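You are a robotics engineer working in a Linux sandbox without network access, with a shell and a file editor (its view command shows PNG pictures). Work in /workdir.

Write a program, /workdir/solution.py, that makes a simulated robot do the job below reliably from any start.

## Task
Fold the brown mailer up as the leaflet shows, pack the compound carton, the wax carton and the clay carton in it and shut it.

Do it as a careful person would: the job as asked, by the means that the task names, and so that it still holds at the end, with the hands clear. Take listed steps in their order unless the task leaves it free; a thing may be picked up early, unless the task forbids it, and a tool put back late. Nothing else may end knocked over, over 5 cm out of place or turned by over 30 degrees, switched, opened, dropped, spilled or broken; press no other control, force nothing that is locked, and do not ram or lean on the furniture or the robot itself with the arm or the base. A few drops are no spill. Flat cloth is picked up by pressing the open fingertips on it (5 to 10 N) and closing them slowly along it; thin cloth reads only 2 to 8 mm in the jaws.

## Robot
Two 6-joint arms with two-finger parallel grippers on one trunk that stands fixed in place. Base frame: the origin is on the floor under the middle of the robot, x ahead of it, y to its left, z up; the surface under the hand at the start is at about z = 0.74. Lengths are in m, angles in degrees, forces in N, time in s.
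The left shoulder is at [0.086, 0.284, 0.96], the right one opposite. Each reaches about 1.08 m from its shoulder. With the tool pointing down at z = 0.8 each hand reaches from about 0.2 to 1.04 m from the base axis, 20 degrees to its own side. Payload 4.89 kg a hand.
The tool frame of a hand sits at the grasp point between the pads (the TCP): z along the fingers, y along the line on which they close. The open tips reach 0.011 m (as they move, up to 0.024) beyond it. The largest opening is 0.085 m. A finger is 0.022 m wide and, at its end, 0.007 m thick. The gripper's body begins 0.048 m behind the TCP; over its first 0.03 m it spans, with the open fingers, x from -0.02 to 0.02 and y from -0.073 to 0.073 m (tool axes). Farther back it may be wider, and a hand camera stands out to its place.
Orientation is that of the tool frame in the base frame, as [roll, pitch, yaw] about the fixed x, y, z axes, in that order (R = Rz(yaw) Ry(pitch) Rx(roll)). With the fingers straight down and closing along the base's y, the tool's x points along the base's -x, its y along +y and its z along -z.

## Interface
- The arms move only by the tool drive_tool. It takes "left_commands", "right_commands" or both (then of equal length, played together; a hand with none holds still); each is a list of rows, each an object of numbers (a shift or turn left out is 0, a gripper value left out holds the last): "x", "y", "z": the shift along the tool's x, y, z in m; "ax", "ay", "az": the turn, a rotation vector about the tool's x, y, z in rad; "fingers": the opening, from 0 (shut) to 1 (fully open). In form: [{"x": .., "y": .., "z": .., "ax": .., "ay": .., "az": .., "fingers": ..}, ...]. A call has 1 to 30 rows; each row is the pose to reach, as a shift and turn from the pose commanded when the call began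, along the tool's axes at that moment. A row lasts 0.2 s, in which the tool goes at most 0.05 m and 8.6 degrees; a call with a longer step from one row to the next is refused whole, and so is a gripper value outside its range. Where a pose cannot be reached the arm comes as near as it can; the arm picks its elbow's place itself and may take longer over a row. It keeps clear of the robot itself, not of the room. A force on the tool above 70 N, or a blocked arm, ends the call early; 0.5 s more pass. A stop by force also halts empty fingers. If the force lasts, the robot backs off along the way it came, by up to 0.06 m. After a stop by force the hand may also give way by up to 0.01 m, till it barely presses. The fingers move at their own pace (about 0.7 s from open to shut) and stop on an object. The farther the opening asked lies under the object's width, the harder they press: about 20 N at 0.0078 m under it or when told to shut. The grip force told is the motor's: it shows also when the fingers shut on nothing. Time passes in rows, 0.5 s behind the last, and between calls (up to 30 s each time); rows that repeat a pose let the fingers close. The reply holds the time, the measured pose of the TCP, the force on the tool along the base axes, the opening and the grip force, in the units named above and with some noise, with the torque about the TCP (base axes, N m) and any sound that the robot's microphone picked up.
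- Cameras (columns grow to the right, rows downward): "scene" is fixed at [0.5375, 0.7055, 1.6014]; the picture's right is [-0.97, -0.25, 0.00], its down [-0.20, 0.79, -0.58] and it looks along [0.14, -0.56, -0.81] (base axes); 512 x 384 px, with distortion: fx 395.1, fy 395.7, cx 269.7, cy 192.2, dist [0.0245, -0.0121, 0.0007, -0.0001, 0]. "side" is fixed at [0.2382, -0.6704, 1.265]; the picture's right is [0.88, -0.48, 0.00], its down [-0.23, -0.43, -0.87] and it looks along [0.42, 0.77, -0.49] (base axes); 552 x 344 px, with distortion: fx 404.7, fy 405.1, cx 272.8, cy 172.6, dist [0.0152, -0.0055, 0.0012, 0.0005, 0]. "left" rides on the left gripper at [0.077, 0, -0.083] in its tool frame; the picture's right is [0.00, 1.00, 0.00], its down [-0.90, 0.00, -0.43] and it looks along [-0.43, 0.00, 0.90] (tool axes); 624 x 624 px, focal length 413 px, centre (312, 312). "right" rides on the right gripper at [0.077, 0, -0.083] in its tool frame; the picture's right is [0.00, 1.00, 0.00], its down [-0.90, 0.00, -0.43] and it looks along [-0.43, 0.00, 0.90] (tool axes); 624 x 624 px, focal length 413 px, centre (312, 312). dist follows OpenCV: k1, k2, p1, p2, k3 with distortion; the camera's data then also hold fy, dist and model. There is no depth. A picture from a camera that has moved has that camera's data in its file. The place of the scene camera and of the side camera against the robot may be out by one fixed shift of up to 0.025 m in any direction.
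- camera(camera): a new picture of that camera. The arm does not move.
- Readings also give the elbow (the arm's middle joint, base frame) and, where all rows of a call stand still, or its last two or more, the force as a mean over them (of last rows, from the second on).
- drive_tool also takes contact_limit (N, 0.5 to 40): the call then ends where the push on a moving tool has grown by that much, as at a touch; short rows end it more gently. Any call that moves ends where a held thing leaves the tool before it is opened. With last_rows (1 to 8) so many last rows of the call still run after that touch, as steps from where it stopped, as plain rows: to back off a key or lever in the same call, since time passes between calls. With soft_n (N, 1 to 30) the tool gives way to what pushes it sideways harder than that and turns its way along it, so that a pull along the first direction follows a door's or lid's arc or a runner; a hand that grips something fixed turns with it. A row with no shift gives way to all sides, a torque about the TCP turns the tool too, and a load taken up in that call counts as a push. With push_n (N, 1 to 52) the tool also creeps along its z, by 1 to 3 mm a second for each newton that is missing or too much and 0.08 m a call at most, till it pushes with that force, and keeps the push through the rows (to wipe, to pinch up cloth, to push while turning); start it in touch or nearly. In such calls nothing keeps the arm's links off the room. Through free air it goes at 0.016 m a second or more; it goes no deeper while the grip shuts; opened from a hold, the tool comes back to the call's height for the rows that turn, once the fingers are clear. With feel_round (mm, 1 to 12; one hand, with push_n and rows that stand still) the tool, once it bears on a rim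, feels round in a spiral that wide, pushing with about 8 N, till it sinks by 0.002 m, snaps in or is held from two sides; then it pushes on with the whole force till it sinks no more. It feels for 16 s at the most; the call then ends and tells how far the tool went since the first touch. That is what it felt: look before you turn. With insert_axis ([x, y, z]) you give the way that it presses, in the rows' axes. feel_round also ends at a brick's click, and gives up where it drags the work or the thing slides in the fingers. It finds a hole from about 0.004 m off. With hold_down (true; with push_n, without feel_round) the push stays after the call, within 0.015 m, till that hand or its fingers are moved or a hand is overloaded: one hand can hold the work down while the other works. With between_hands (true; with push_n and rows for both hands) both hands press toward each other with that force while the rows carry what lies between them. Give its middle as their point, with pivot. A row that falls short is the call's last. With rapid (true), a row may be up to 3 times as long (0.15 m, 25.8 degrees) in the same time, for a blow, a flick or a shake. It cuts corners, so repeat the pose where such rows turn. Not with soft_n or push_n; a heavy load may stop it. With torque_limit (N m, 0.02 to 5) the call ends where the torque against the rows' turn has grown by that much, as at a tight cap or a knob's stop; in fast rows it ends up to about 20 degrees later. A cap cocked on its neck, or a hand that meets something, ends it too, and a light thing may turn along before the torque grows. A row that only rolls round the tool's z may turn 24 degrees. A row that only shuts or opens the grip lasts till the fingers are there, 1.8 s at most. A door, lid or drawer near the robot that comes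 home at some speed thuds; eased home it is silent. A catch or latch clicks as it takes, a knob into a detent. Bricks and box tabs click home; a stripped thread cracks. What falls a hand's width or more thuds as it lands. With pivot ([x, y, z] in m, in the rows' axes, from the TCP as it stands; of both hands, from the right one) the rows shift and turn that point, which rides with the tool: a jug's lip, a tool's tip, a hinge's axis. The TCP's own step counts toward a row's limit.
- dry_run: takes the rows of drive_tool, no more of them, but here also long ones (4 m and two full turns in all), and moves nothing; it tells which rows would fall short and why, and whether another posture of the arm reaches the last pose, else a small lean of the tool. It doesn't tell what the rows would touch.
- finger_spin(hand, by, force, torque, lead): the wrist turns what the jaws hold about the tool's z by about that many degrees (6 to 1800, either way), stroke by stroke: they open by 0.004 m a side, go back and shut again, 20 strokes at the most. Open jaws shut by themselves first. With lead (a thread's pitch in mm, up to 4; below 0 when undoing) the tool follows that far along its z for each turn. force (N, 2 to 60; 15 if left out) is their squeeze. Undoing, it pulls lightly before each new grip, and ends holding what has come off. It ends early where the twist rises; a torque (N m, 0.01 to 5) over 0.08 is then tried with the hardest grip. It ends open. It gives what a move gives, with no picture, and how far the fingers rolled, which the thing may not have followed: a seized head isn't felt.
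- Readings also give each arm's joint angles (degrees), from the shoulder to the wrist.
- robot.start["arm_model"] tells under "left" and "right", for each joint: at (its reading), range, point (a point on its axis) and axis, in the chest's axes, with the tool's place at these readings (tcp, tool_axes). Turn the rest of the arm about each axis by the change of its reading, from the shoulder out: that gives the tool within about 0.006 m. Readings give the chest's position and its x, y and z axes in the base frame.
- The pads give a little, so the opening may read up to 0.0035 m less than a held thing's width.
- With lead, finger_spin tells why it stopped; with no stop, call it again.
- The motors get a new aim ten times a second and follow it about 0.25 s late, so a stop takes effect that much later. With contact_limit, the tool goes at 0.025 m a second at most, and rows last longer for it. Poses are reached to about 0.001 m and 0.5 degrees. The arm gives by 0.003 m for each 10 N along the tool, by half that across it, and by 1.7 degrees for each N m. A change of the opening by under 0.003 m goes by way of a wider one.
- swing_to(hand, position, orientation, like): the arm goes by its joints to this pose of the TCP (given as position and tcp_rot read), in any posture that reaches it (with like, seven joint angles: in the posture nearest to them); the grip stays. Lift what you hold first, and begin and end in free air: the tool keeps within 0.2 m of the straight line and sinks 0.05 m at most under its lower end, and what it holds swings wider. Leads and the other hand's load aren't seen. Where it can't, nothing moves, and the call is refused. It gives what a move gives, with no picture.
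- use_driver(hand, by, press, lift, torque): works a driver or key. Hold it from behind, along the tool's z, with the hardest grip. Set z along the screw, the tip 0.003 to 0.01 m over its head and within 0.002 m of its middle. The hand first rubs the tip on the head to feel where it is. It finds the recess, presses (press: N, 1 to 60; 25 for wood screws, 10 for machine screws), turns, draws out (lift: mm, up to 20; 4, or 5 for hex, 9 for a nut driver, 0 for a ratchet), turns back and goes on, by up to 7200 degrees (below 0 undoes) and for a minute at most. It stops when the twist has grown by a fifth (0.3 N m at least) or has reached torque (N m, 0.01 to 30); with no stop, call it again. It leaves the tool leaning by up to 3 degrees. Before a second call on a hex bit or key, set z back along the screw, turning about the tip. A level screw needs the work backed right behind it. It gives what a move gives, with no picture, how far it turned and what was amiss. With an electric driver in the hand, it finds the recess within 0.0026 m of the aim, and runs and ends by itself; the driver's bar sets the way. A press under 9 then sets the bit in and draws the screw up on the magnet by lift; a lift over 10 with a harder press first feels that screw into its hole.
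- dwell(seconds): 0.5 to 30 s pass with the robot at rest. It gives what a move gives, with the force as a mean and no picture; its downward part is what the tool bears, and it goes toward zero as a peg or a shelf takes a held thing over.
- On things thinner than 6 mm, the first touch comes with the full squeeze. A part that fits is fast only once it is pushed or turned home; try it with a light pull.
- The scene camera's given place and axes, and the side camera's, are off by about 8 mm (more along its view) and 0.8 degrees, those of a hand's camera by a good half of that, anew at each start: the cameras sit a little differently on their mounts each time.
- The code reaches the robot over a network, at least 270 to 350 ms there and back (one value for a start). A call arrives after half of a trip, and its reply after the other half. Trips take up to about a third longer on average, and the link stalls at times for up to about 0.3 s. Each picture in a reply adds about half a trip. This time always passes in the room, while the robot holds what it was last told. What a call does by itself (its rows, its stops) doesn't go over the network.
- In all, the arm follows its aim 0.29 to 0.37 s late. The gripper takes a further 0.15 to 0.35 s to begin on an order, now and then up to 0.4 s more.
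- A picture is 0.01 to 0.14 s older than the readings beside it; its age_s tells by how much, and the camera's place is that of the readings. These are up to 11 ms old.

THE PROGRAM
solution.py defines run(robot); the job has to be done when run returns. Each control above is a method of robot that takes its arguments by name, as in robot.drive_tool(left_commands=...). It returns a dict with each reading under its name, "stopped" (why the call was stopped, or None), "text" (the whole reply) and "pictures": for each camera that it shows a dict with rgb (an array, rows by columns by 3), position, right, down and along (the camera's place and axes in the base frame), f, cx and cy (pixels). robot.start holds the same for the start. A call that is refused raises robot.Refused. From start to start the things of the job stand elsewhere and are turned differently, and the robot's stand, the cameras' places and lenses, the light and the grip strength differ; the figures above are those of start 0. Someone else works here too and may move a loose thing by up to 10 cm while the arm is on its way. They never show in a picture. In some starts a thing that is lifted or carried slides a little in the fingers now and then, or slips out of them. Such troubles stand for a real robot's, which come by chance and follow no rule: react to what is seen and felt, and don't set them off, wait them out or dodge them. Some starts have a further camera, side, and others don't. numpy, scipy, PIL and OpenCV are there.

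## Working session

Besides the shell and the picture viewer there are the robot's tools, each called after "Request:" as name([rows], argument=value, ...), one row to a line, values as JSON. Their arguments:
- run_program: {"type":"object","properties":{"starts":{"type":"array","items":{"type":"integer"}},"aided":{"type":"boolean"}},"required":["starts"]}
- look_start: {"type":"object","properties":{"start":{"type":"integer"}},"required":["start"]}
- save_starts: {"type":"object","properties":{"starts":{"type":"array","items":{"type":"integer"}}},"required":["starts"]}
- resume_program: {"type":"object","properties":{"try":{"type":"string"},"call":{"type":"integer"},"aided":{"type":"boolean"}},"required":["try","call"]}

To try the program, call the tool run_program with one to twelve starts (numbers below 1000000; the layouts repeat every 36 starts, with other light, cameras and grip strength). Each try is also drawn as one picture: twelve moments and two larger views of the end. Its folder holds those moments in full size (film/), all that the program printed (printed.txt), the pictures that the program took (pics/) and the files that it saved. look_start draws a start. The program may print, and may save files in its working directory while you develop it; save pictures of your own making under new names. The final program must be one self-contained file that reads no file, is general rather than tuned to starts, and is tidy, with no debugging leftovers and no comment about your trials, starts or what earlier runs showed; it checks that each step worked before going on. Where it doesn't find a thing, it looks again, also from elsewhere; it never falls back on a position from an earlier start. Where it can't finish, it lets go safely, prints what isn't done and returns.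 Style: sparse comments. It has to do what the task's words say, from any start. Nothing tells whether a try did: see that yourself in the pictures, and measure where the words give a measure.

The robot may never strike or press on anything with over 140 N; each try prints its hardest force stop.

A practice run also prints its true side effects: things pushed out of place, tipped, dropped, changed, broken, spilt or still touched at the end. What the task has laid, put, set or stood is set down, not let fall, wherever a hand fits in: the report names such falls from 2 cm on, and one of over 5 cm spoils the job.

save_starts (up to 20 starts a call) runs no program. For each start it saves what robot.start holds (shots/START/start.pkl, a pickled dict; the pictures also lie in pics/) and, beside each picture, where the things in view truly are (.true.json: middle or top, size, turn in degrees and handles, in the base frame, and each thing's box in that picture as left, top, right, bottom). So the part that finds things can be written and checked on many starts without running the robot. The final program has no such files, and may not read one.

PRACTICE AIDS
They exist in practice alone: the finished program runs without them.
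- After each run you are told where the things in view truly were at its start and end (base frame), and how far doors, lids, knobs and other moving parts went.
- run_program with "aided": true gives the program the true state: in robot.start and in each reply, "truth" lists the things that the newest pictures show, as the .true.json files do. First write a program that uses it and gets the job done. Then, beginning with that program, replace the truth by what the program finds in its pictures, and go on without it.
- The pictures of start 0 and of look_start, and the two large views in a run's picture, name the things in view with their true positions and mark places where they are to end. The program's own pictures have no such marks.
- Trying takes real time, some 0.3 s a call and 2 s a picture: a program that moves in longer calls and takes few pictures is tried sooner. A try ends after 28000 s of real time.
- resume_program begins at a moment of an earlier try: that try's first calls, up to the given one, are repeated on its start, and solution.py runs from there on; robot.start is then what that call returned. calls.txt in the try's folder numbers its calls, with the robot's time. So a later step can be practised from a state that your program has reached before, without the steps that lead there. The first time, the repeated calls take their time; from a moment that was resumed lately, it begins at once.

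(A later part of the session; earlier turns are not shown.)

```bash
cd /workdir; cmp solution.py dev/old/c8/solution_033.py && echo same; wc -l solution.py dev/*.py | tail -40
```

```text
same
  1167 solution.py
    43 dev/aid.py
   186 dev/core.py
    17 dev/d61.py
    26 dev/dh.py
     3 dev/ed.py
     8 dev/final.py
   434 dev/fold.py
    24 dev/geo.py
   330 dev/job.py
     4 dev/lay.py
     3 dev/lay_only.py
   108 dev/lib0.py
    20 dev/maps.py
    20 dev/mont.py
     1 dev/nil.py
    13 dev/reach.py
    42 dev/realaid.py
     5 dev/reshut.py
    23 dev/rk.py
   270 dev/see.py
   312 dev/sim.py
    17 dev/simaid.py
  1281 dev/t.py
    19 dev/v1.py
    11 dev/v2.py
    17 dev/v3.py
    17 dev/v4.py
    10 dev/v5.py
    13 dev/v6.py
    13 dev/v7.py
    21 dev/v8.py
    12 dev/vt.py
  4490 total
```

```bash
cd /workdir; cat dev/core.py; cat dev/fold.py
```

```text
"""Fold the mailer, pack the three cartons and shut it.

Places are in mm. A waypoint is (x, y, z, spin, lean x, lean y, opening): the point between the finger tips,
the hand's turn about the vertical, the way its body leans from there in degrees, and the jaws' opening.
The mailer's frame has its origin under the middle of the base, x to the right and y toward the lid.
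"""
import re

import cv2
import numpy as np
from scipy.optimize import least_squares
from scipy.spatial.transform import Rotation as Rot

HAND = {1: 'right', -1: 'left'}
ARM_BASE = {1: np.array([60., -420.]), -1: np.array([60., 420.])}
DOWN = np.diag([-1., 1., -1.])


class Failed(Exception):
    pass


class Missed(Failed):
    """A failure that is worth another try."""


def cos(deg):
    return np.cos(np.radians(deg))


def sin(deg):
    return np.sin(np.radians(deg))


def wrap(deg, period=360):
    return (deg + period / 2) % period - period / 2


def turn2(deg):
    return np.array([[cos(deg), -sin(deg)], [sin(deg), cos(deg)]])


def attitude(w):
    lean, spin = Rot.from_rotvec([-w[5], w[4], 0], degrees=True), Rot.from_euler('z', w[3], degrees=True)
    return lean.as_matrix() @ spin.as_matrix() @ DOWN


def tip_ahead(opening):
    return np.sqrt(57.5 ** 2 - (opening / 2 - 5.6) ** 2) - 34


def tcp_of(w):
    R = attitude(w)
    return w[:3] - tip_ahead(w[6]) * R[:, 2], R


def waypoint_of(p, R, opening):
    up = -R[:, 2]
    lean = up[:2] / max(np.hypot(*up[:2]), 1e-9) * np.degrees(np.arccos(min(up[2], 1)))
    twist = Rot.from_rotvec([-lean[1], lean[0], 0], degrees=True).as_matrix().T @ R @ DOWN
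    return np.r_[p + tip_ahead(opening) * R[:, 2], np.degrees(np.arctan2(twist[1, 0], twist[0, 0])), lean, opening]


class Frame:
    """A place and heading on the table. With side -1, waypoints are mirrored to the left half."""

    def __init__(self, xy, yaw, z):
        self.origin, self.yaw = np.r_[xy[:2], z].astype(float), wrap(yaw + 90) - 90

    @property
    def pose(self):
        return np.r_[self.origin[:2], self.yaw]

    def vector(self, v, side=1):
        return np.r_[turn2(self.yaw) @ [side * v[0], v[1]], v[2]]

    def point(self, p, side=1):
        return self.origin + self.vector(p, side)

    def local(self, p, side=1):
        return self.unturn(np.asarray(p[:3]) - self.origin, side)

    def unturn(self, v, side=1):
        return np.r_[turn2(-self.yaw) @ v[:2] * [side, 1], v[2]]

    def __call__(self, side, x, y, z, spin=0, lx=0, ly=0, opening=0):
        return np.r_[self.point((x, y, z), side), side * spin + self.yaw + 90, self.vector((lx, ly, 0), side)[:2], opening]


class Arms:
    def __init__(self, robot):
        self.robot, self.last, self.clicks = robot, robot.start, 0
        self.aim = {s: self.measured(s, min(self.gap(s), 85)) for s in HAND}
        self.asked = {s: self.aim[s][6] for s in HAND}

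    def read(self, s, key):
        return self.last[f'{HAND[s]}_{key}']

    def gap(self, s):
        return 1000 * self.read(s, 'finger_gap')

    def force(self, s):
        return np.array(self.last.get(HAND[s] + '_mean force', self.read(s, 'wrist_force')))

    def measured(self, s, opening=None):
        R = Rot.from_euler('xyz', self.read(s, 'tcp_rot'), degrees=True).as_matrix()
        return waypoint_of(1000 * np.array(self.read(s, 'position')), R, self.aim[s][6] if opening is None else opening)

    def tip(self, s):
        return self.measured(s)[:3]

    def moved(self, s, by, lean=0):
        w = self.aim[s].copy()
        w[:3] += by
        w[4:6] += lean
        return w

    def steps(self, s, points, step):
        out, a = [], self.aim[s]
        for b in points:
            n = max(1, int(np.ceil(np.linalg.norm(b[:3] - a[:3]) / step - 1e-3)))
            while True:
                part = [a + (b - a) * k / n for k in range(n + 1)]
                poses = [tcp_of(w) for w in part]
                if all(np.linalg.norm(p - q) < 48 and np.trace(P.T @ Q) > 1 + 2 * cos(8.3)
                       for (p, P), (q, Q) in zip(poses, poses[1:])):
                    break
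                n += 1
            out += part[1:]
            a = b
        return out

    def rows(self, s, points, grip, final):
        p0, R0 = tcp_of(self.aim[s])
        rows = []
        for w in points:
            p, R = tcp_of(w)
            values = np.r_[R0.T @ (p - p0) / 1000, Rot.from_matrix(R0.T @ R).as_rotvec()]
            rows.append(dict(zip(('x', 'y', 'z', 'ax', 'ay', 'az'), values.round(7).tolist())))
            opening = w[6] if grip is None else grip
            change, left = abs(opening - self.asked[s]), abs(opening - final) if grip is None else 0
            if min(change, left) >= 3.2 or left < .01 and change > .7:
                self.asked[s] = opening
                rows[-1]['fingers'] = float(np.clip(opening / 85, 0, 1))
        return rows

    def move(self, paths, step=45, wait=0, grip=None, along=None, carrying=False, **options):
        """Play each hand's waypoints; `grip` overrides the opening asked. False if the call was stopped."""
        for _ in range(12):
            paths = {s: self.steps(s, points, step) for s, points in paths.items()}
            n = max(map(len, paths.values()))
            paths = {s: v + v[-1:] * (n - len(v)) for s, v in paths.items()}
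            for s, v in paths.items():
                part = (v + v[-1:] * wait)[:30]
                options[HAND[s] + '_commands'] = self.rows(s, part, grip, v[-1][6])
                if along is not None:
                    options['insert_axis'] = (attitude(self.aim[s]).T @ along).tolist()
                self.aim[s] = part[-1]
            give = {s: 25 + .7 * np.linalg.norm(self.force(s)) for s in paths}
            self.last = self.robot.drive_tool(**options)
            self.clicks += str(self.last.get('heard')).count('click')
            stopped, done = self.last['stopped'], 30 if n + wait > 30 else None
            short = any(np.linalg.norm(self.tip(s) - self.aim[s][:3]) > give[s] for s in paths)
            if short and not stopped and 'push_n' not in options:
                self.aim = {s: self.measured(s) for s in HAND}
                raise Failed('an arm fell short')
            for s in HAND if stopped else paths:
                if stopped or 'push_n' in options or wait and not done and np.linalg.norm(self.force(s)) < 1.2:
                    self.aim[s] = self.measured(s)
            if stopped:
                self.asked.update({s: -9 for s in paths if any('fingers' in row for row in options[HAND[s] + '_commands'])})
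                if carrying or 'left the tool' not in stopped:
                    return False
                row = re.search(r'row (\d+)', stopped)
                done = max(1, int(row[1]) - 1 if row else 1)
            if not done:
                return True
            paths = {s: v[min(done, n - 1):] for s, v in paths.items()}
        return False

    def go(self, s, *points, **options):
        return self.move({s: points}, **options)

    def picture(self, camera):
        return self.robot.camera(camera=camera)['pictures'][camera]


HINGE = np.array([69, 76.5])
PERCH = 170, -50, 250, 0, 15
BESIDE = 235, -20, 160, -30, 35


def upright(deg):
    """The (y, z) direction that leans so far toward the mailer's front."""
    return np.array([-sin(deg), cos(deg)])


def inner_finger(x, z, lean, opening):
    return x + opening / 2 * cos(lean), -10, z - opening / 2 * sin(lean), 0, lean, 0, opening


def raising(a):
    r = np.interp(a, (4, 25, 45), (138, 112, 102))
    lean, opening = np.interp(a, (40, 90), (45, 40)), np.interp(a, (45, 85), (0, 64))
    return inner_finger(108.2 + r * cos(a) + 6 * sin(a), r * sin(a) - cos(a), lean, opening)


def over(place, z, opening, y=0):
    """The hand above a carton, with the jaws across it."""
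    return Frame(place.origin, wrap(place.yaw, 180) - 90, place.origin[2])(1, 0, y, z, 0, 0, -6, opening)


def between(start, goal, k):
    """A stage of the blank's way, on which it reaches no farther from the robot than at either end."""
    def far(yaw):
        return (OUTLINE @ turn2(yaw)[0]).max()
    yaw = start.yaw + k * wrap(goal.yaw - start.yaw)
    x, y = (1 - k) * (start.origin[:2] + (far(start.yaw), 0)) + k * (goal.origin[:2] + (far(goal.yaw), 0))
    return Frame((x - far(yaw), y), yaw, TABLE)


class Folder:
    """The hands' work on the mailer, in its frame `box`."""

    def __init__(self, robot):
        self.arms = Arms(robot)
        self.box = self.holder = None
        self.angles, self.slack = dict.fromkeys(list(PANELS)[1:], 0), {}

    def expect(self, angles, slack=8):
        self.angles.update(angles)
        self.slack.update(dict.fromkeys(angles, slack))

    def log(self, *a, **k):
        pass

    def go(self, s, *points, **options):
        return self.arms.go(s, *(self.box(s, *p) for p in points), **options)

    def both(self, paths, **options):
        return self.arms.move({s: [self.box(s, *p) for p in points] for s, points in paths.items()}, **options)

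    def tip(self, s):
        return self.box.local(self.arms.tip(s), s)

    def force(self, s):
        return self.box.unturn(self.arms.force(s), s)

    def touch_down(self, s, depth, step=1.5):
        if self.arms.go(s, self.arms.moved(s, [0, 0, -depth]), step=step, contact_limit=3):
            raise Missed('the finger found nothing to touch')

    def press(self, s, newtons, touch=True):
        """Hold the card down from just above it. The arm gives outward under load, so draw it in meanwhile."""
        arms = self.arms
        if touch:
            self.touch_down(s, 22, 2)
        start = arms.tip(s)
        inward = ARM_BASE[s] - start[:2]
        ramp = [arms.moved(s, np.r_[inward / np.linalg.norm(inward) * .12 * newtons * k, 0]) for k in (0, .2, .45, .65, .8, .9, 1)]
        arms.go(s, *ramp, wait=3, push_n=newtons, along=[0, 0, -1], hold_down=True)
        self.holder = s, start[:2], self.box.origin[:2].copy(), newtons
        self.follow()

    def follow(self):
        s, start, origin, _ = self.holder
        self.box.origin[:2] = origin + self.arms.tip(s)[:2] - start

    def ease(self, s, newtons, rise):
        arms = self.arms
        outward = arms.tip(s)[:2] - ARM_BASE[s]
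        eased = np.r_[outward / np.linalg.norm(outward) * .12 * newtons, .45 * newtons]
        arms.go(s, arms.moved(s, eased / 2), arms.moved(s, eased), arms.moved(s, eased + [0, 0, rise]), wait=2)

    def release(self):
        self.follow()
        (s, _, _, newtons), self.holder = self.holder, None
        self.ease(s, newtons, 15)

    def let_go(self):
        """Take the holding hand off the mailer and up to its perch."""
        if self.holder:
            s = self.holder[0]
            w = self.arms.aim[s]
            if w[6] < 20 and self.tip(s)[0] > 95:
                self.arms.go(s, np.r_[w[:6], 26], wait=2)
            self.release()
            self.arms.go(s, self.arms.moved(s, [0, 0, TABLE + 140 - self.arms.aim[s][2]]))
            self.go(s, PERCH)

    def lift(self, s, edge, normal, hinge, pose, newtons, marks, lean=0):
        """Press a finger's side on a panel's cut edge and carry the edge up round its crease by friction."""
        edge, normal, arm = np.array(edge, float), np.array(normal, float), np.subtract(edge, hinge)
        arms, radius = self.arms, np.linalg.norm(arm)
        outward = arm / radius
        self.go(s, (*edge - normal * 14, 9, *pose), wait=2)
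        self.touch_down(s, 12)
        self.follow()
        z = self.tip(s)[2]
        self.go(s, *((*edge + normal * out, z + up, *pose) for out, up in ((-14, 3), (20, 3), (20, -2.5))), wait=2)
        self.go(s, (*edge + normal * 15, z - 2.9, *pose), wait=6, push_n=newtons, along=-self.box.vector((*normal, 0), s))
        self.log('edge')

        def radial(a):
            return self.box.vector((*outward * cos(a), sin(a)), s)

        def facing(a):
            return radial(a) if normal @ outward else self.box.vector((*normal, 0), s)

        reached = 0
        for a, b in zip((0, *marks), marks):
            arc = [arms.moved(s, radius * (radial(t) - radial(a)), -lean * (t - a) * radial(0)[:2]) for t in np.linspace(a, b, 7)[1:]]
            arms.go(s, *arc, wait=2, push_n=newtons, along=-facing((a + b) / 2))
            self.log(f'lift{b:.0f}')
            if np.linalg.norm(arms.tip(s) - arc[-1][:3]) > 7:
                break
            reached = b
        back = (b - b / 8, 2), (b - b / 4, 6), (b - b / 2.5, 25)
        arms.go(s, *(arms.moved(s, radius * (radial(t) - radial(b)) + off * facing(t)) for t, off in back), wait=1)
        if reached < marks[-2]:
            raise Missed('a panel would not come up')
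        self.log('lifted', 1)

    def slide(self, goal):
        """Press lightly on the blank with both hands and take it toward the goal."""
        arms, start = self.arms, self.box
        mean = start.yaw + wrap(goal.yaw - start.yaw) / 2
        across = turn2(-90 - mean) @ [125, 0]

        def spot(frame, s, z):
            w = frame(1, *s * across + (0, 25), z)
            w[3:6] = wrap(frame.yaw - mean), 0, -12 * s
            return w
        arms.move({s: [spot(start, s, 60), spot(start, s, 10)] for s in HAND}, wait=2)
        for s in HAND:
            self.touch_down(s, 16, 2)
        z = {s: self.tip(s)[2] - 6 for s in HAND}
        arms.move({s: [spot(start, s, z[s])] for s in HAND}, wait=2)
        self.log('pressed')
        way = [between(start, goal, k) for k in np.linspace(0, 1, 7)[1:]]
        arms.move({s: [spot(frame, s, z[s]) for frame in way] for s in HAND}, step=5, wait=2)
        self.box = goal
        self.log('slid')
        arms.move({s: [spot(goal, s, 10), spot(goal, s, 60)] for s in HAND})

    def hold(self, s, newtons, *points):
        """Come down along the waypoints and press at the last. False if something is in the way."""
        self.go(s, *points[:-1], wait=1)
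        if not self.go(s, points[-1], contact_limit=6):
            return False
        self.press(s, newtons)
        self.log('hold', 1)
        return True

    def hold_far(self, s):
        return self.hold(s, 45, (-10, 45, 25, 0, 25, 5), (-10, 45, 12, 0, 25, 5))

    def hold_wide(self, s):
        return self.hold(s, 50, *((10, -8, z, 0, 0, -15, 85) for z in (130, 40, 12)))

    def front_wall(self):
        if self.angles['front'] < 25:
            self.go(1, (40, -165, 60, 0))
            self.lift(1, (40, -144), (0, -1), (40, -69), (0,), 11, (20, 40, 60, 80))

        def at(a):
            return 40, -69 - 62 * cos(a) - 11 * sin(a), 1.5 + 62 * sin(a) - 7 * cos(a), 0, np.interp(a, (60, 110), (0, 20)), -25
        self.go(1, (40, -168, 25, 0, 0, -25), (40, -158, 9, 0, 0, -25), at(16), *map(at, range(30, 136, 15)), step=15, wait=2)
        self.log('f135', 1)
        for a in 145, 155:
            self.go(1, at(a), step=5, wait=3)
            self.log(f'f{a}')
        self.go(1, *map(at, (130, 100)), (50, -120, 70, 0, 20, -10), step=20, wait=1)
        self.log('done', 1)
        self.go(1, (110, -120, 130, 0, 20, -10))
        self.expect({'left front ear': -10, 'right front ear': -10})

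    def lift_lid(self):
        self.expect({'lid': 0, 'tuck': 0})
        self.go(1, (125, 200, 130, 70, 12), (115, 296, 30, 90, 0, -8))
        self.lift(1, (92, 292), (1, 0), (92, 69), (90, 0, -8), 8, (22, 44, 62), .4)
        self.go(1, (190, 200, 180, 70, 15))

    def back_wall(self):
        """Get a finger under the tuck, swing the lid up with it and fold the back wall far over."""
        def at(a, r, x, lx=12, ly=15, spin=0):
            return x, 69 + r * cos(a) + 12 * sin(a), r * sin(a) - 8 * cos(a), spin, lx, ly

        def peg(a, x=None):
            return at(a, 232, x or np.interp(a, (25, 70), (80, 70)), 40, np.interp(a, (40, 100), (0, 15)), 90)
        self.go(1, (230, 100, 200, 45, 30), (190, 250, 130, 90, 40, -5), peg(20, 135), peg(6, 135), peg(6),
                *map(peg, range(15, 101, 8)), wait=1)
        self.log('b100', 1)
        self.go(1, *map(peg, range(90, 29, -12)))
        self.log('rest')
        self.release()
        self.go(-1, (40, -8, 125, 0, 15, -15, 70))
        if not self.hold(-1, 45, (230, 0, 130, 90, 18, 0, 70), (225, 0, 40, 90, 18, 0, 70), (225, 0, 12, 90, 18, 0, 70)):
            raise Failed('the side flap could not be held')
        self.go(1, *map(peg, range(40, 113, 9)), at(122, 200, 50, 30, 18, 60), at(124, 150, 20, 18, 18, 30))
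        self.log('b115', 1)
        self.go(1, at(126, 110, -10), at(128, 64, -30), step=25, wait=2)
        self.log('slid', 1)
        for a in 145, 156:
            self.go(1, at(a, 64, -30), step=5, wait=3)
            self.log(f'b{a}')
        self.go(1, at(128, 64, -30), at(122, 150, 20, 18, 18), at(115, 215, 60, 35, 18), at(95, 232, 70, 40, 15),
                at(72, 232, 80, 40, 10), at(70, 220, 190, 40, 10), (225, 150, 150, 0, 40, 10), (235, -30, 200, 0, 30), step=35)
        self.expect({'left back ear': -6, 'right back ear': -6})
        self.log('done', 1)

    def hold_base(self, s):
        return self.hold(s, 40, (60, -5, 140, 90, 15), (45, -5, 90, 90, 15), (45, -5, 12, 90, 15))

    def ears(self, s):
        def at(end, a):
            ly = np.interp(a, (0, 45, 90, 155), (22, 0, -3, -10) if end > 0 else (-13, -5, 0, 4))
            return 105 + 45 * cos(a) + 8 * sin(a), end * (73 - 45 * sin(a) + 8 * cos(a)), 30, -90, 59, ly
        self.go(s, BESIDE)
        for end in 1, -1:
            if self.angles[HAND[s] + (' back ear' if end > 0 else ' front ear')] > 52:
                continue
            self.follow()
            self.go(s, (225, end * 110, 90, -90, 59, end * 10), (177, end * 117, 35, *at(end, -30)[3:]),
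                    *(at(end, a) for a in range(-30, 100, 15)), step=25, wait=2)
            self.log('e90', 1)
            self.go(s, *(at(end, a) for a in (105, 120, 135, 145, 158)), wait=3)
            self.log('e160', 1)
            self.go(s, *(at(end, a) for a in (135, 110, 85, 65)), (200, end * 20, 50, -90, 59, 0), wait=1)
            self.log('ear', 1)
        self.go(s, BESIDE)
        self.expect({'front': 74, 'back': 71})

    def hold_ears(self, s):
        """Draw the front and back wall upright by the top edges of their ears, and hold the mailer down there."""
        self.go(s, (113, 0, 130, 90, 0, 0, 85), (113, 0, 90, 90, 0, 0, 85), wait=3)
        for opening, low in (50, 65), (62, 68):
            self.go(s, (113, 0, 88, 90, 0, 0, 85), wait=2)
            self.touch_down(s, 26, 2)
            self.log('ears')
            z = self.tip(s)[2] - 3
            self.go(s, *((113 - inward, 0, z + (low - z) * k, 90, 0, 0, 85 + (opening - 85) * k)
                         for k, inward in ((0, 0), (.4, 0), (.55, 6), (.7, 12), (1, 12))), wait=3)
            self.log('drawn', 1)
            if opening == 50:
                self.go(s, (101, 0, 88, 90, 0, 0, opening))
        self.press(s, 25, False)
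        self.log('hold', 2)
        self.expect({'front': 92, 'back': 92, **{name: 90 for name in PANELS if name.endswith('ear')}}, 4)

    def side_flap(self, s):
        """Lift the flap's end, get a finger under it and crease the outer wall."""
        def at(a):
            r = np.interp(a, (4, 25, 45), (138, 112, 108))
            return 108.2 + r * cos(a) + 6 * sin(a), -10, r * sin(a) - cos(a), 0, 45
        self.expect({HAND[s] + ' top': 0}, 4)
        if self.angles[HAND[s] + ' outer'] + self.angles[HAND[s] + ' inner'] < 20:
            self.go(s, (250, 0, 90, -60, 30), (250, 0, 30, -90))
            self.lift(s, (264.5, 0), (1, 0), (186.6, 0), (-90,), 8, (25, 50, 75))
        else:
            self.go(s, (295, -10, 170, 0, 30))
        self.go(s, (295, -10, 50, -20, 35), (285, -10, 9, 0, 45), *map(at, range(4, 117, 7)), step=20, wait=3)
        self.log('o90', 1)
        self.go(s, *map(at, range(105, 30, -10)), (240, -10, 60, 0, 45), (250, -10, 170, 0, 25))
        self.log('back', 1)

    def side_wall(self, s):
        def rolling(a):
            lean, r = np.interp(a, (0, 90, 135, 180), (40, 32, 15, 0)), np.interp(a, (0, 60, 90, 180), (27, 46, 50, 46))
            off = np.interp(a, (0, 60), (8, 1.5))
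            x, z = np.interp(a, (90, 120), (108.2, 101.3)) - r * sin(a) + off * cos(a), 75 + r * cos(a) + off * sin(a)
            return inner_finger(x, z, lean, 64 if a < 90 else (110.5 - x) / cos(lean))
        self.go(s, (255, -10, 170, 0, 30), (250, -10, 45, 0, 45))
        self.go(s, *map(raising, range(36, 91, 9)), step=20, wait=2)
        self.log('o90', 1)
        for aa in (15, 30, 45, 60, 75, 90), (100, 110, 120, 130), (140, 150, 160), (170, 180):
            self.go(s, *map(rolling, aa), step=6, wait=2)
            self.log(f'r{aa[-1]}', 1)
        self.let_go()
        self.seat_tabs(s)

    def seat_tabs(self, s):
        """With the jaws loosely round the double wall, press its top down with the palm till both tabs click."""
        arms = self.arms
        arms.clicks = 0
        self.go(s, (105, -10, 14, 0, 0, 0, 7.5), step=4, wait=2)
        self.log('down')
        for opening in 7.5, 4, 8, 11.5, 7, 1, 8.5:
            arms.go(s, np.r_[arms.aim[s][:6], opening], wait=9, push_n=52, along=[0, 0, -1])
            self.log('pushed', 1)
            if arms.clicks < 2:
                arms.go(s, arms.moved(s, [0, 0, -4]), step=1.5, wait=3)
                self.log('more', 1)
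            if arms.clicks >= 2:
                break
        arms.go(s, arms.aim[s], wait=6, push_n=25, along=[0, 0, -1], hold_down=True)
        self.box.origin += self.box.vector((self.tip(s)[0] - 105, 0, 0), s)
        self.holder = s, arms.tip(s)[:2], self.box.origin[:2].copy(), 25
        self.log('seated', 2)
        if arms.clicks < 2:
            raise Failed('the tabs did not click home')
        self.expect({HAND[s] + ' outer': 90, HAND[s] + ' top': 92, HAND[s] + ' inner': 87, 'front': 91, 'back': 91}, 1.5)

    def grasp(self, s, place, size):
        arms, width = self.arms, size[1]
        arms.go(s, over(place, 60, width + 20), over(place, 28, width + 20), wait=1)
        if arms.go(s, over(place, 7, width + 20), step=5, contact_limit=6):
            arms.go(s, over(place, 4.5, width), grip=0, wait=4)
            self.log('grasp')
            if abs(arms.gap(s) - width) < 5:
                return True
            arms.go(s, over(place, 6, width + 20), wait=2)
        arms.go(s, over(place, 60, width + 20))
        return False

    def carry(self, s, *points, **options):
        """False if the carton met something or was lost."""
        return self.arms.go(s, *points, grip=0, carrying=True, **options) and self.arms.gap(s) > points[-1][6] - 8

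    def set_down(self, s, place, width):
        """Lower the carton till it stands and let go; False, and no letting go, if it is stopped on the way."""
        self.carry(s, over(place, 25, width), step=5, contact_limit=5)
        for _ in range(3):
            if 8 < self.arms.tip(s)[2] - place.origin[2] < 32:
                self.carry(s, over(place, 1, width), step=3, contact_limit=4)
        z = self.arms.tip(s)[2] - place.origin[2]
        self.log('set', 1)
        if z > 15 and self.arms.gap(s) > width - 8:
            return False
        self.arms.go(s, over(place, z + 1, width + 7), wait=2)
        self.arms.go(s, over(place, max(z, 37), width + 7), step=15)
        return True

    def push_aside(self, s, start, end, width):
        """Push a carton along the base with shut fingers."""
        side = np.sign(end)
        near, far = (s * (x - side * (width / 2 + 14)) for x in (start - 6 * side, end))
        self.go(s, (near, 3, 130, 0, 0, -6), (near, 3, 40, 0, 0, -6), wait=1)
        if self.go(s, (near, 3, 9, 0, 0, -6), step=6, contact_limit=6):
            self.go(s, (far, 3, 9, 0, 0, -6), step=6, wait=2)
            self.log('aside', 1)
        back = self.tip(s)[0] - 6 * s * side
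        self.go(s, (back, 3, 14, 0, 0, -6), (back, 3, 40, 0, 0, -6), (back, -5, 130, 0, 0, -6))

    def hold_wall(self, s):
        return self.hold(s, 40, (140, -35, 150, 90, 14, 0, 54), (110, -31, 110, 90, 14, 0, 54), (107, -31, 92, 90, 14, 0, 54))

    def wing(self, s):
        """Sweep a wing round with one finger, then pinch it flat against the lid so that it stays square."""
        def at(a):
            pad = 69 - 46 * sin(a) + 1.5 * cos(a) + np.interp(a, (70, 100), (7, 0))
            opening = np.interp(a, (70, 90, 130, 160), (50, 96 - pad, 90 - pad, 71.4 - pad))
            return 102.7 + 46 * cos(a) + 1.5 * sin(a), pad + opening / 2, 128, 90, 59, 0, opening
        self.go(s, (250, 20, 190, 45, 40, 0, 50), (225, 135, 170, 90, 59, 0, 50), *map(at, range(-40, 91, 10)), step=30, wait=1)
        self.log('w90', 1)
        self.go(s, *map(at, (100, 110, 120, 130, 140, 150, 164)), wait=5)
        self.log('w160', 1)
        self.go(s, *map(at, (150, 135, 120, 105, 90, 75)), (200, 50, 170, 90, 59, 0, 52), (230, -20, 200, 45, 30, 0, 52))
        self.log('wing', 1)

    def tuck(self, s):
        """Bend the tuck forward in the jaws, no farther than needed: its spring is what keeps the lid shut."""
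        def at(lid, bend, opening=0):
            return 10, *HINGE + 134.5 * upright(lid) + 30 * upright(lid + bend), 90, 0, -lid - bend, opening
        self.go(s, (150, 0, 300, 90, 0, 0, 70), (10, 72, 295, 90, 0, 0, 70), at(-1, 1, 70), wait=1)
        self.go(s, at(0, 0), wait=4)
        self.log('grip', 1)
        self.go(s, *(at(-18 * k, 95 * k) for k in np.linspace(0, 1, 15)), wait=2)
        self.log('bent', 1)
        self.go(s, at(-10, 75), at(0, 58), at(8, 49), at(10, 48), at(3, 48, 30), at(1, 48, 60), wait=1)
        self.arms.go(s, self.arms.moved(s, self.box.vector((0, *50 * upright(48)))))
        self.log('tuck', 1)

    def shut(self, s):
        """One finger bends the tuck in past the front wall while the other closes the lid. The other hand backs the mailer."""
        def on_lid(lid, r):
            return HINGE + r * upright(lid) + 1.5 * upright(lid - 90)

        def on_tuck(lid, tuck):
            r = np.interp(lid, (30, 55), (44, 41))
            return HINGE + 134.5 * upright(lid) + r * upright(lid + tuck) + 1.5 * upright(lid + tuck - 90)

        def leading(lid, tuck, rise=0):
            return 0, *on_tuck(lid, tuck) + (35, rise), 90, 0, 0, 70

        def steering(lid, tuck):
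            a, b = on_lid(lid, 98), on_tuck(lid, tuck)
            lean = np.degrees(np.arctan2(b[1] - a[1], a[0] - b[0]))
            return 0, *(a + b) / 2 + (np.interp(tuck, (85, 105), (0, 3)), 0), 90, 0, lean, np.linalg.norm(b - a)

        def closing(lid, lean, opening):
            return 0, *on_lid(lid, 98) + opening / 2 * upright(90 - lean), 90, 0, lean, opening
        self.go(-s, (200, -20, 140, 90, 40))
        self.go(s, (150, -20, 290, 90, 0, 0, 70), (0, 0, 290, 90, 0, 0, 70), leading(0, 45, 50), leading(0, 45, 20), wait=1)
        self.go(s, *(leading(a, t) for a, t in ((0, 50), (0, 60), (1, 70), (5, 77), (15, 80), (25, 82), (36, 85))), step=8, wait=1)
        self.log('l40', 1)
        self.go(-s, (230, 60, 130, 90, 50, 20), (160, 115, 70, 90, 50, 20), (0, 105, 55, 90, 50, 20))
        self.go(-s, (0, 82, 55, 90, 50, 20), step=8, wait=1)
        self.log('fence', 1)
        self.go(s, *(steering(a, t) for a, t in ((38, 92), (41, 102), (45, 109), (50, 112))), step=6, wait=2)
        self.log('l55', 1)
        self.go(s, *(steering(a, np.interp(a, (60, 68), (112, 106))) for a in range(52, 69, 2)), wait=2)
        self.log('l70', 1)
        self.go(s, closing(69, -12, 60), closing(70, 3, 70), closing(72, 12, 70), wait=1)
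        self.log('l73', 1)
        self.go(s, *(closing(a, 12, 70) for a in range(75, 94, 2)), wait=3)
        self.log('l91', 1)
        self.go(-s, (0, 105, 60, 90, 50, 20), (200, 110, 130, 90, 40, 10), PERCH)
        self.arms.go(s, self.arms.moved(s, [0, 0, 60]))
        self.log('shut', 2)

    def press_lid(self, s):
        """Push the lid's front edge home; true if it is down on the walls."""
        self.go(s, (0, -52, 140, 90), (0, -52, 90, 90), step=15, wait=1)
        self.arms.go(s, self.arms.aim[s], wait=14, push_n=9, along=[0, 0, -1])
        z = self.tip(s)[2]
        self.log('pressed', 2)
        self.go(s, (0, -52, 140, 90), PERCH)
        return z < 81
```

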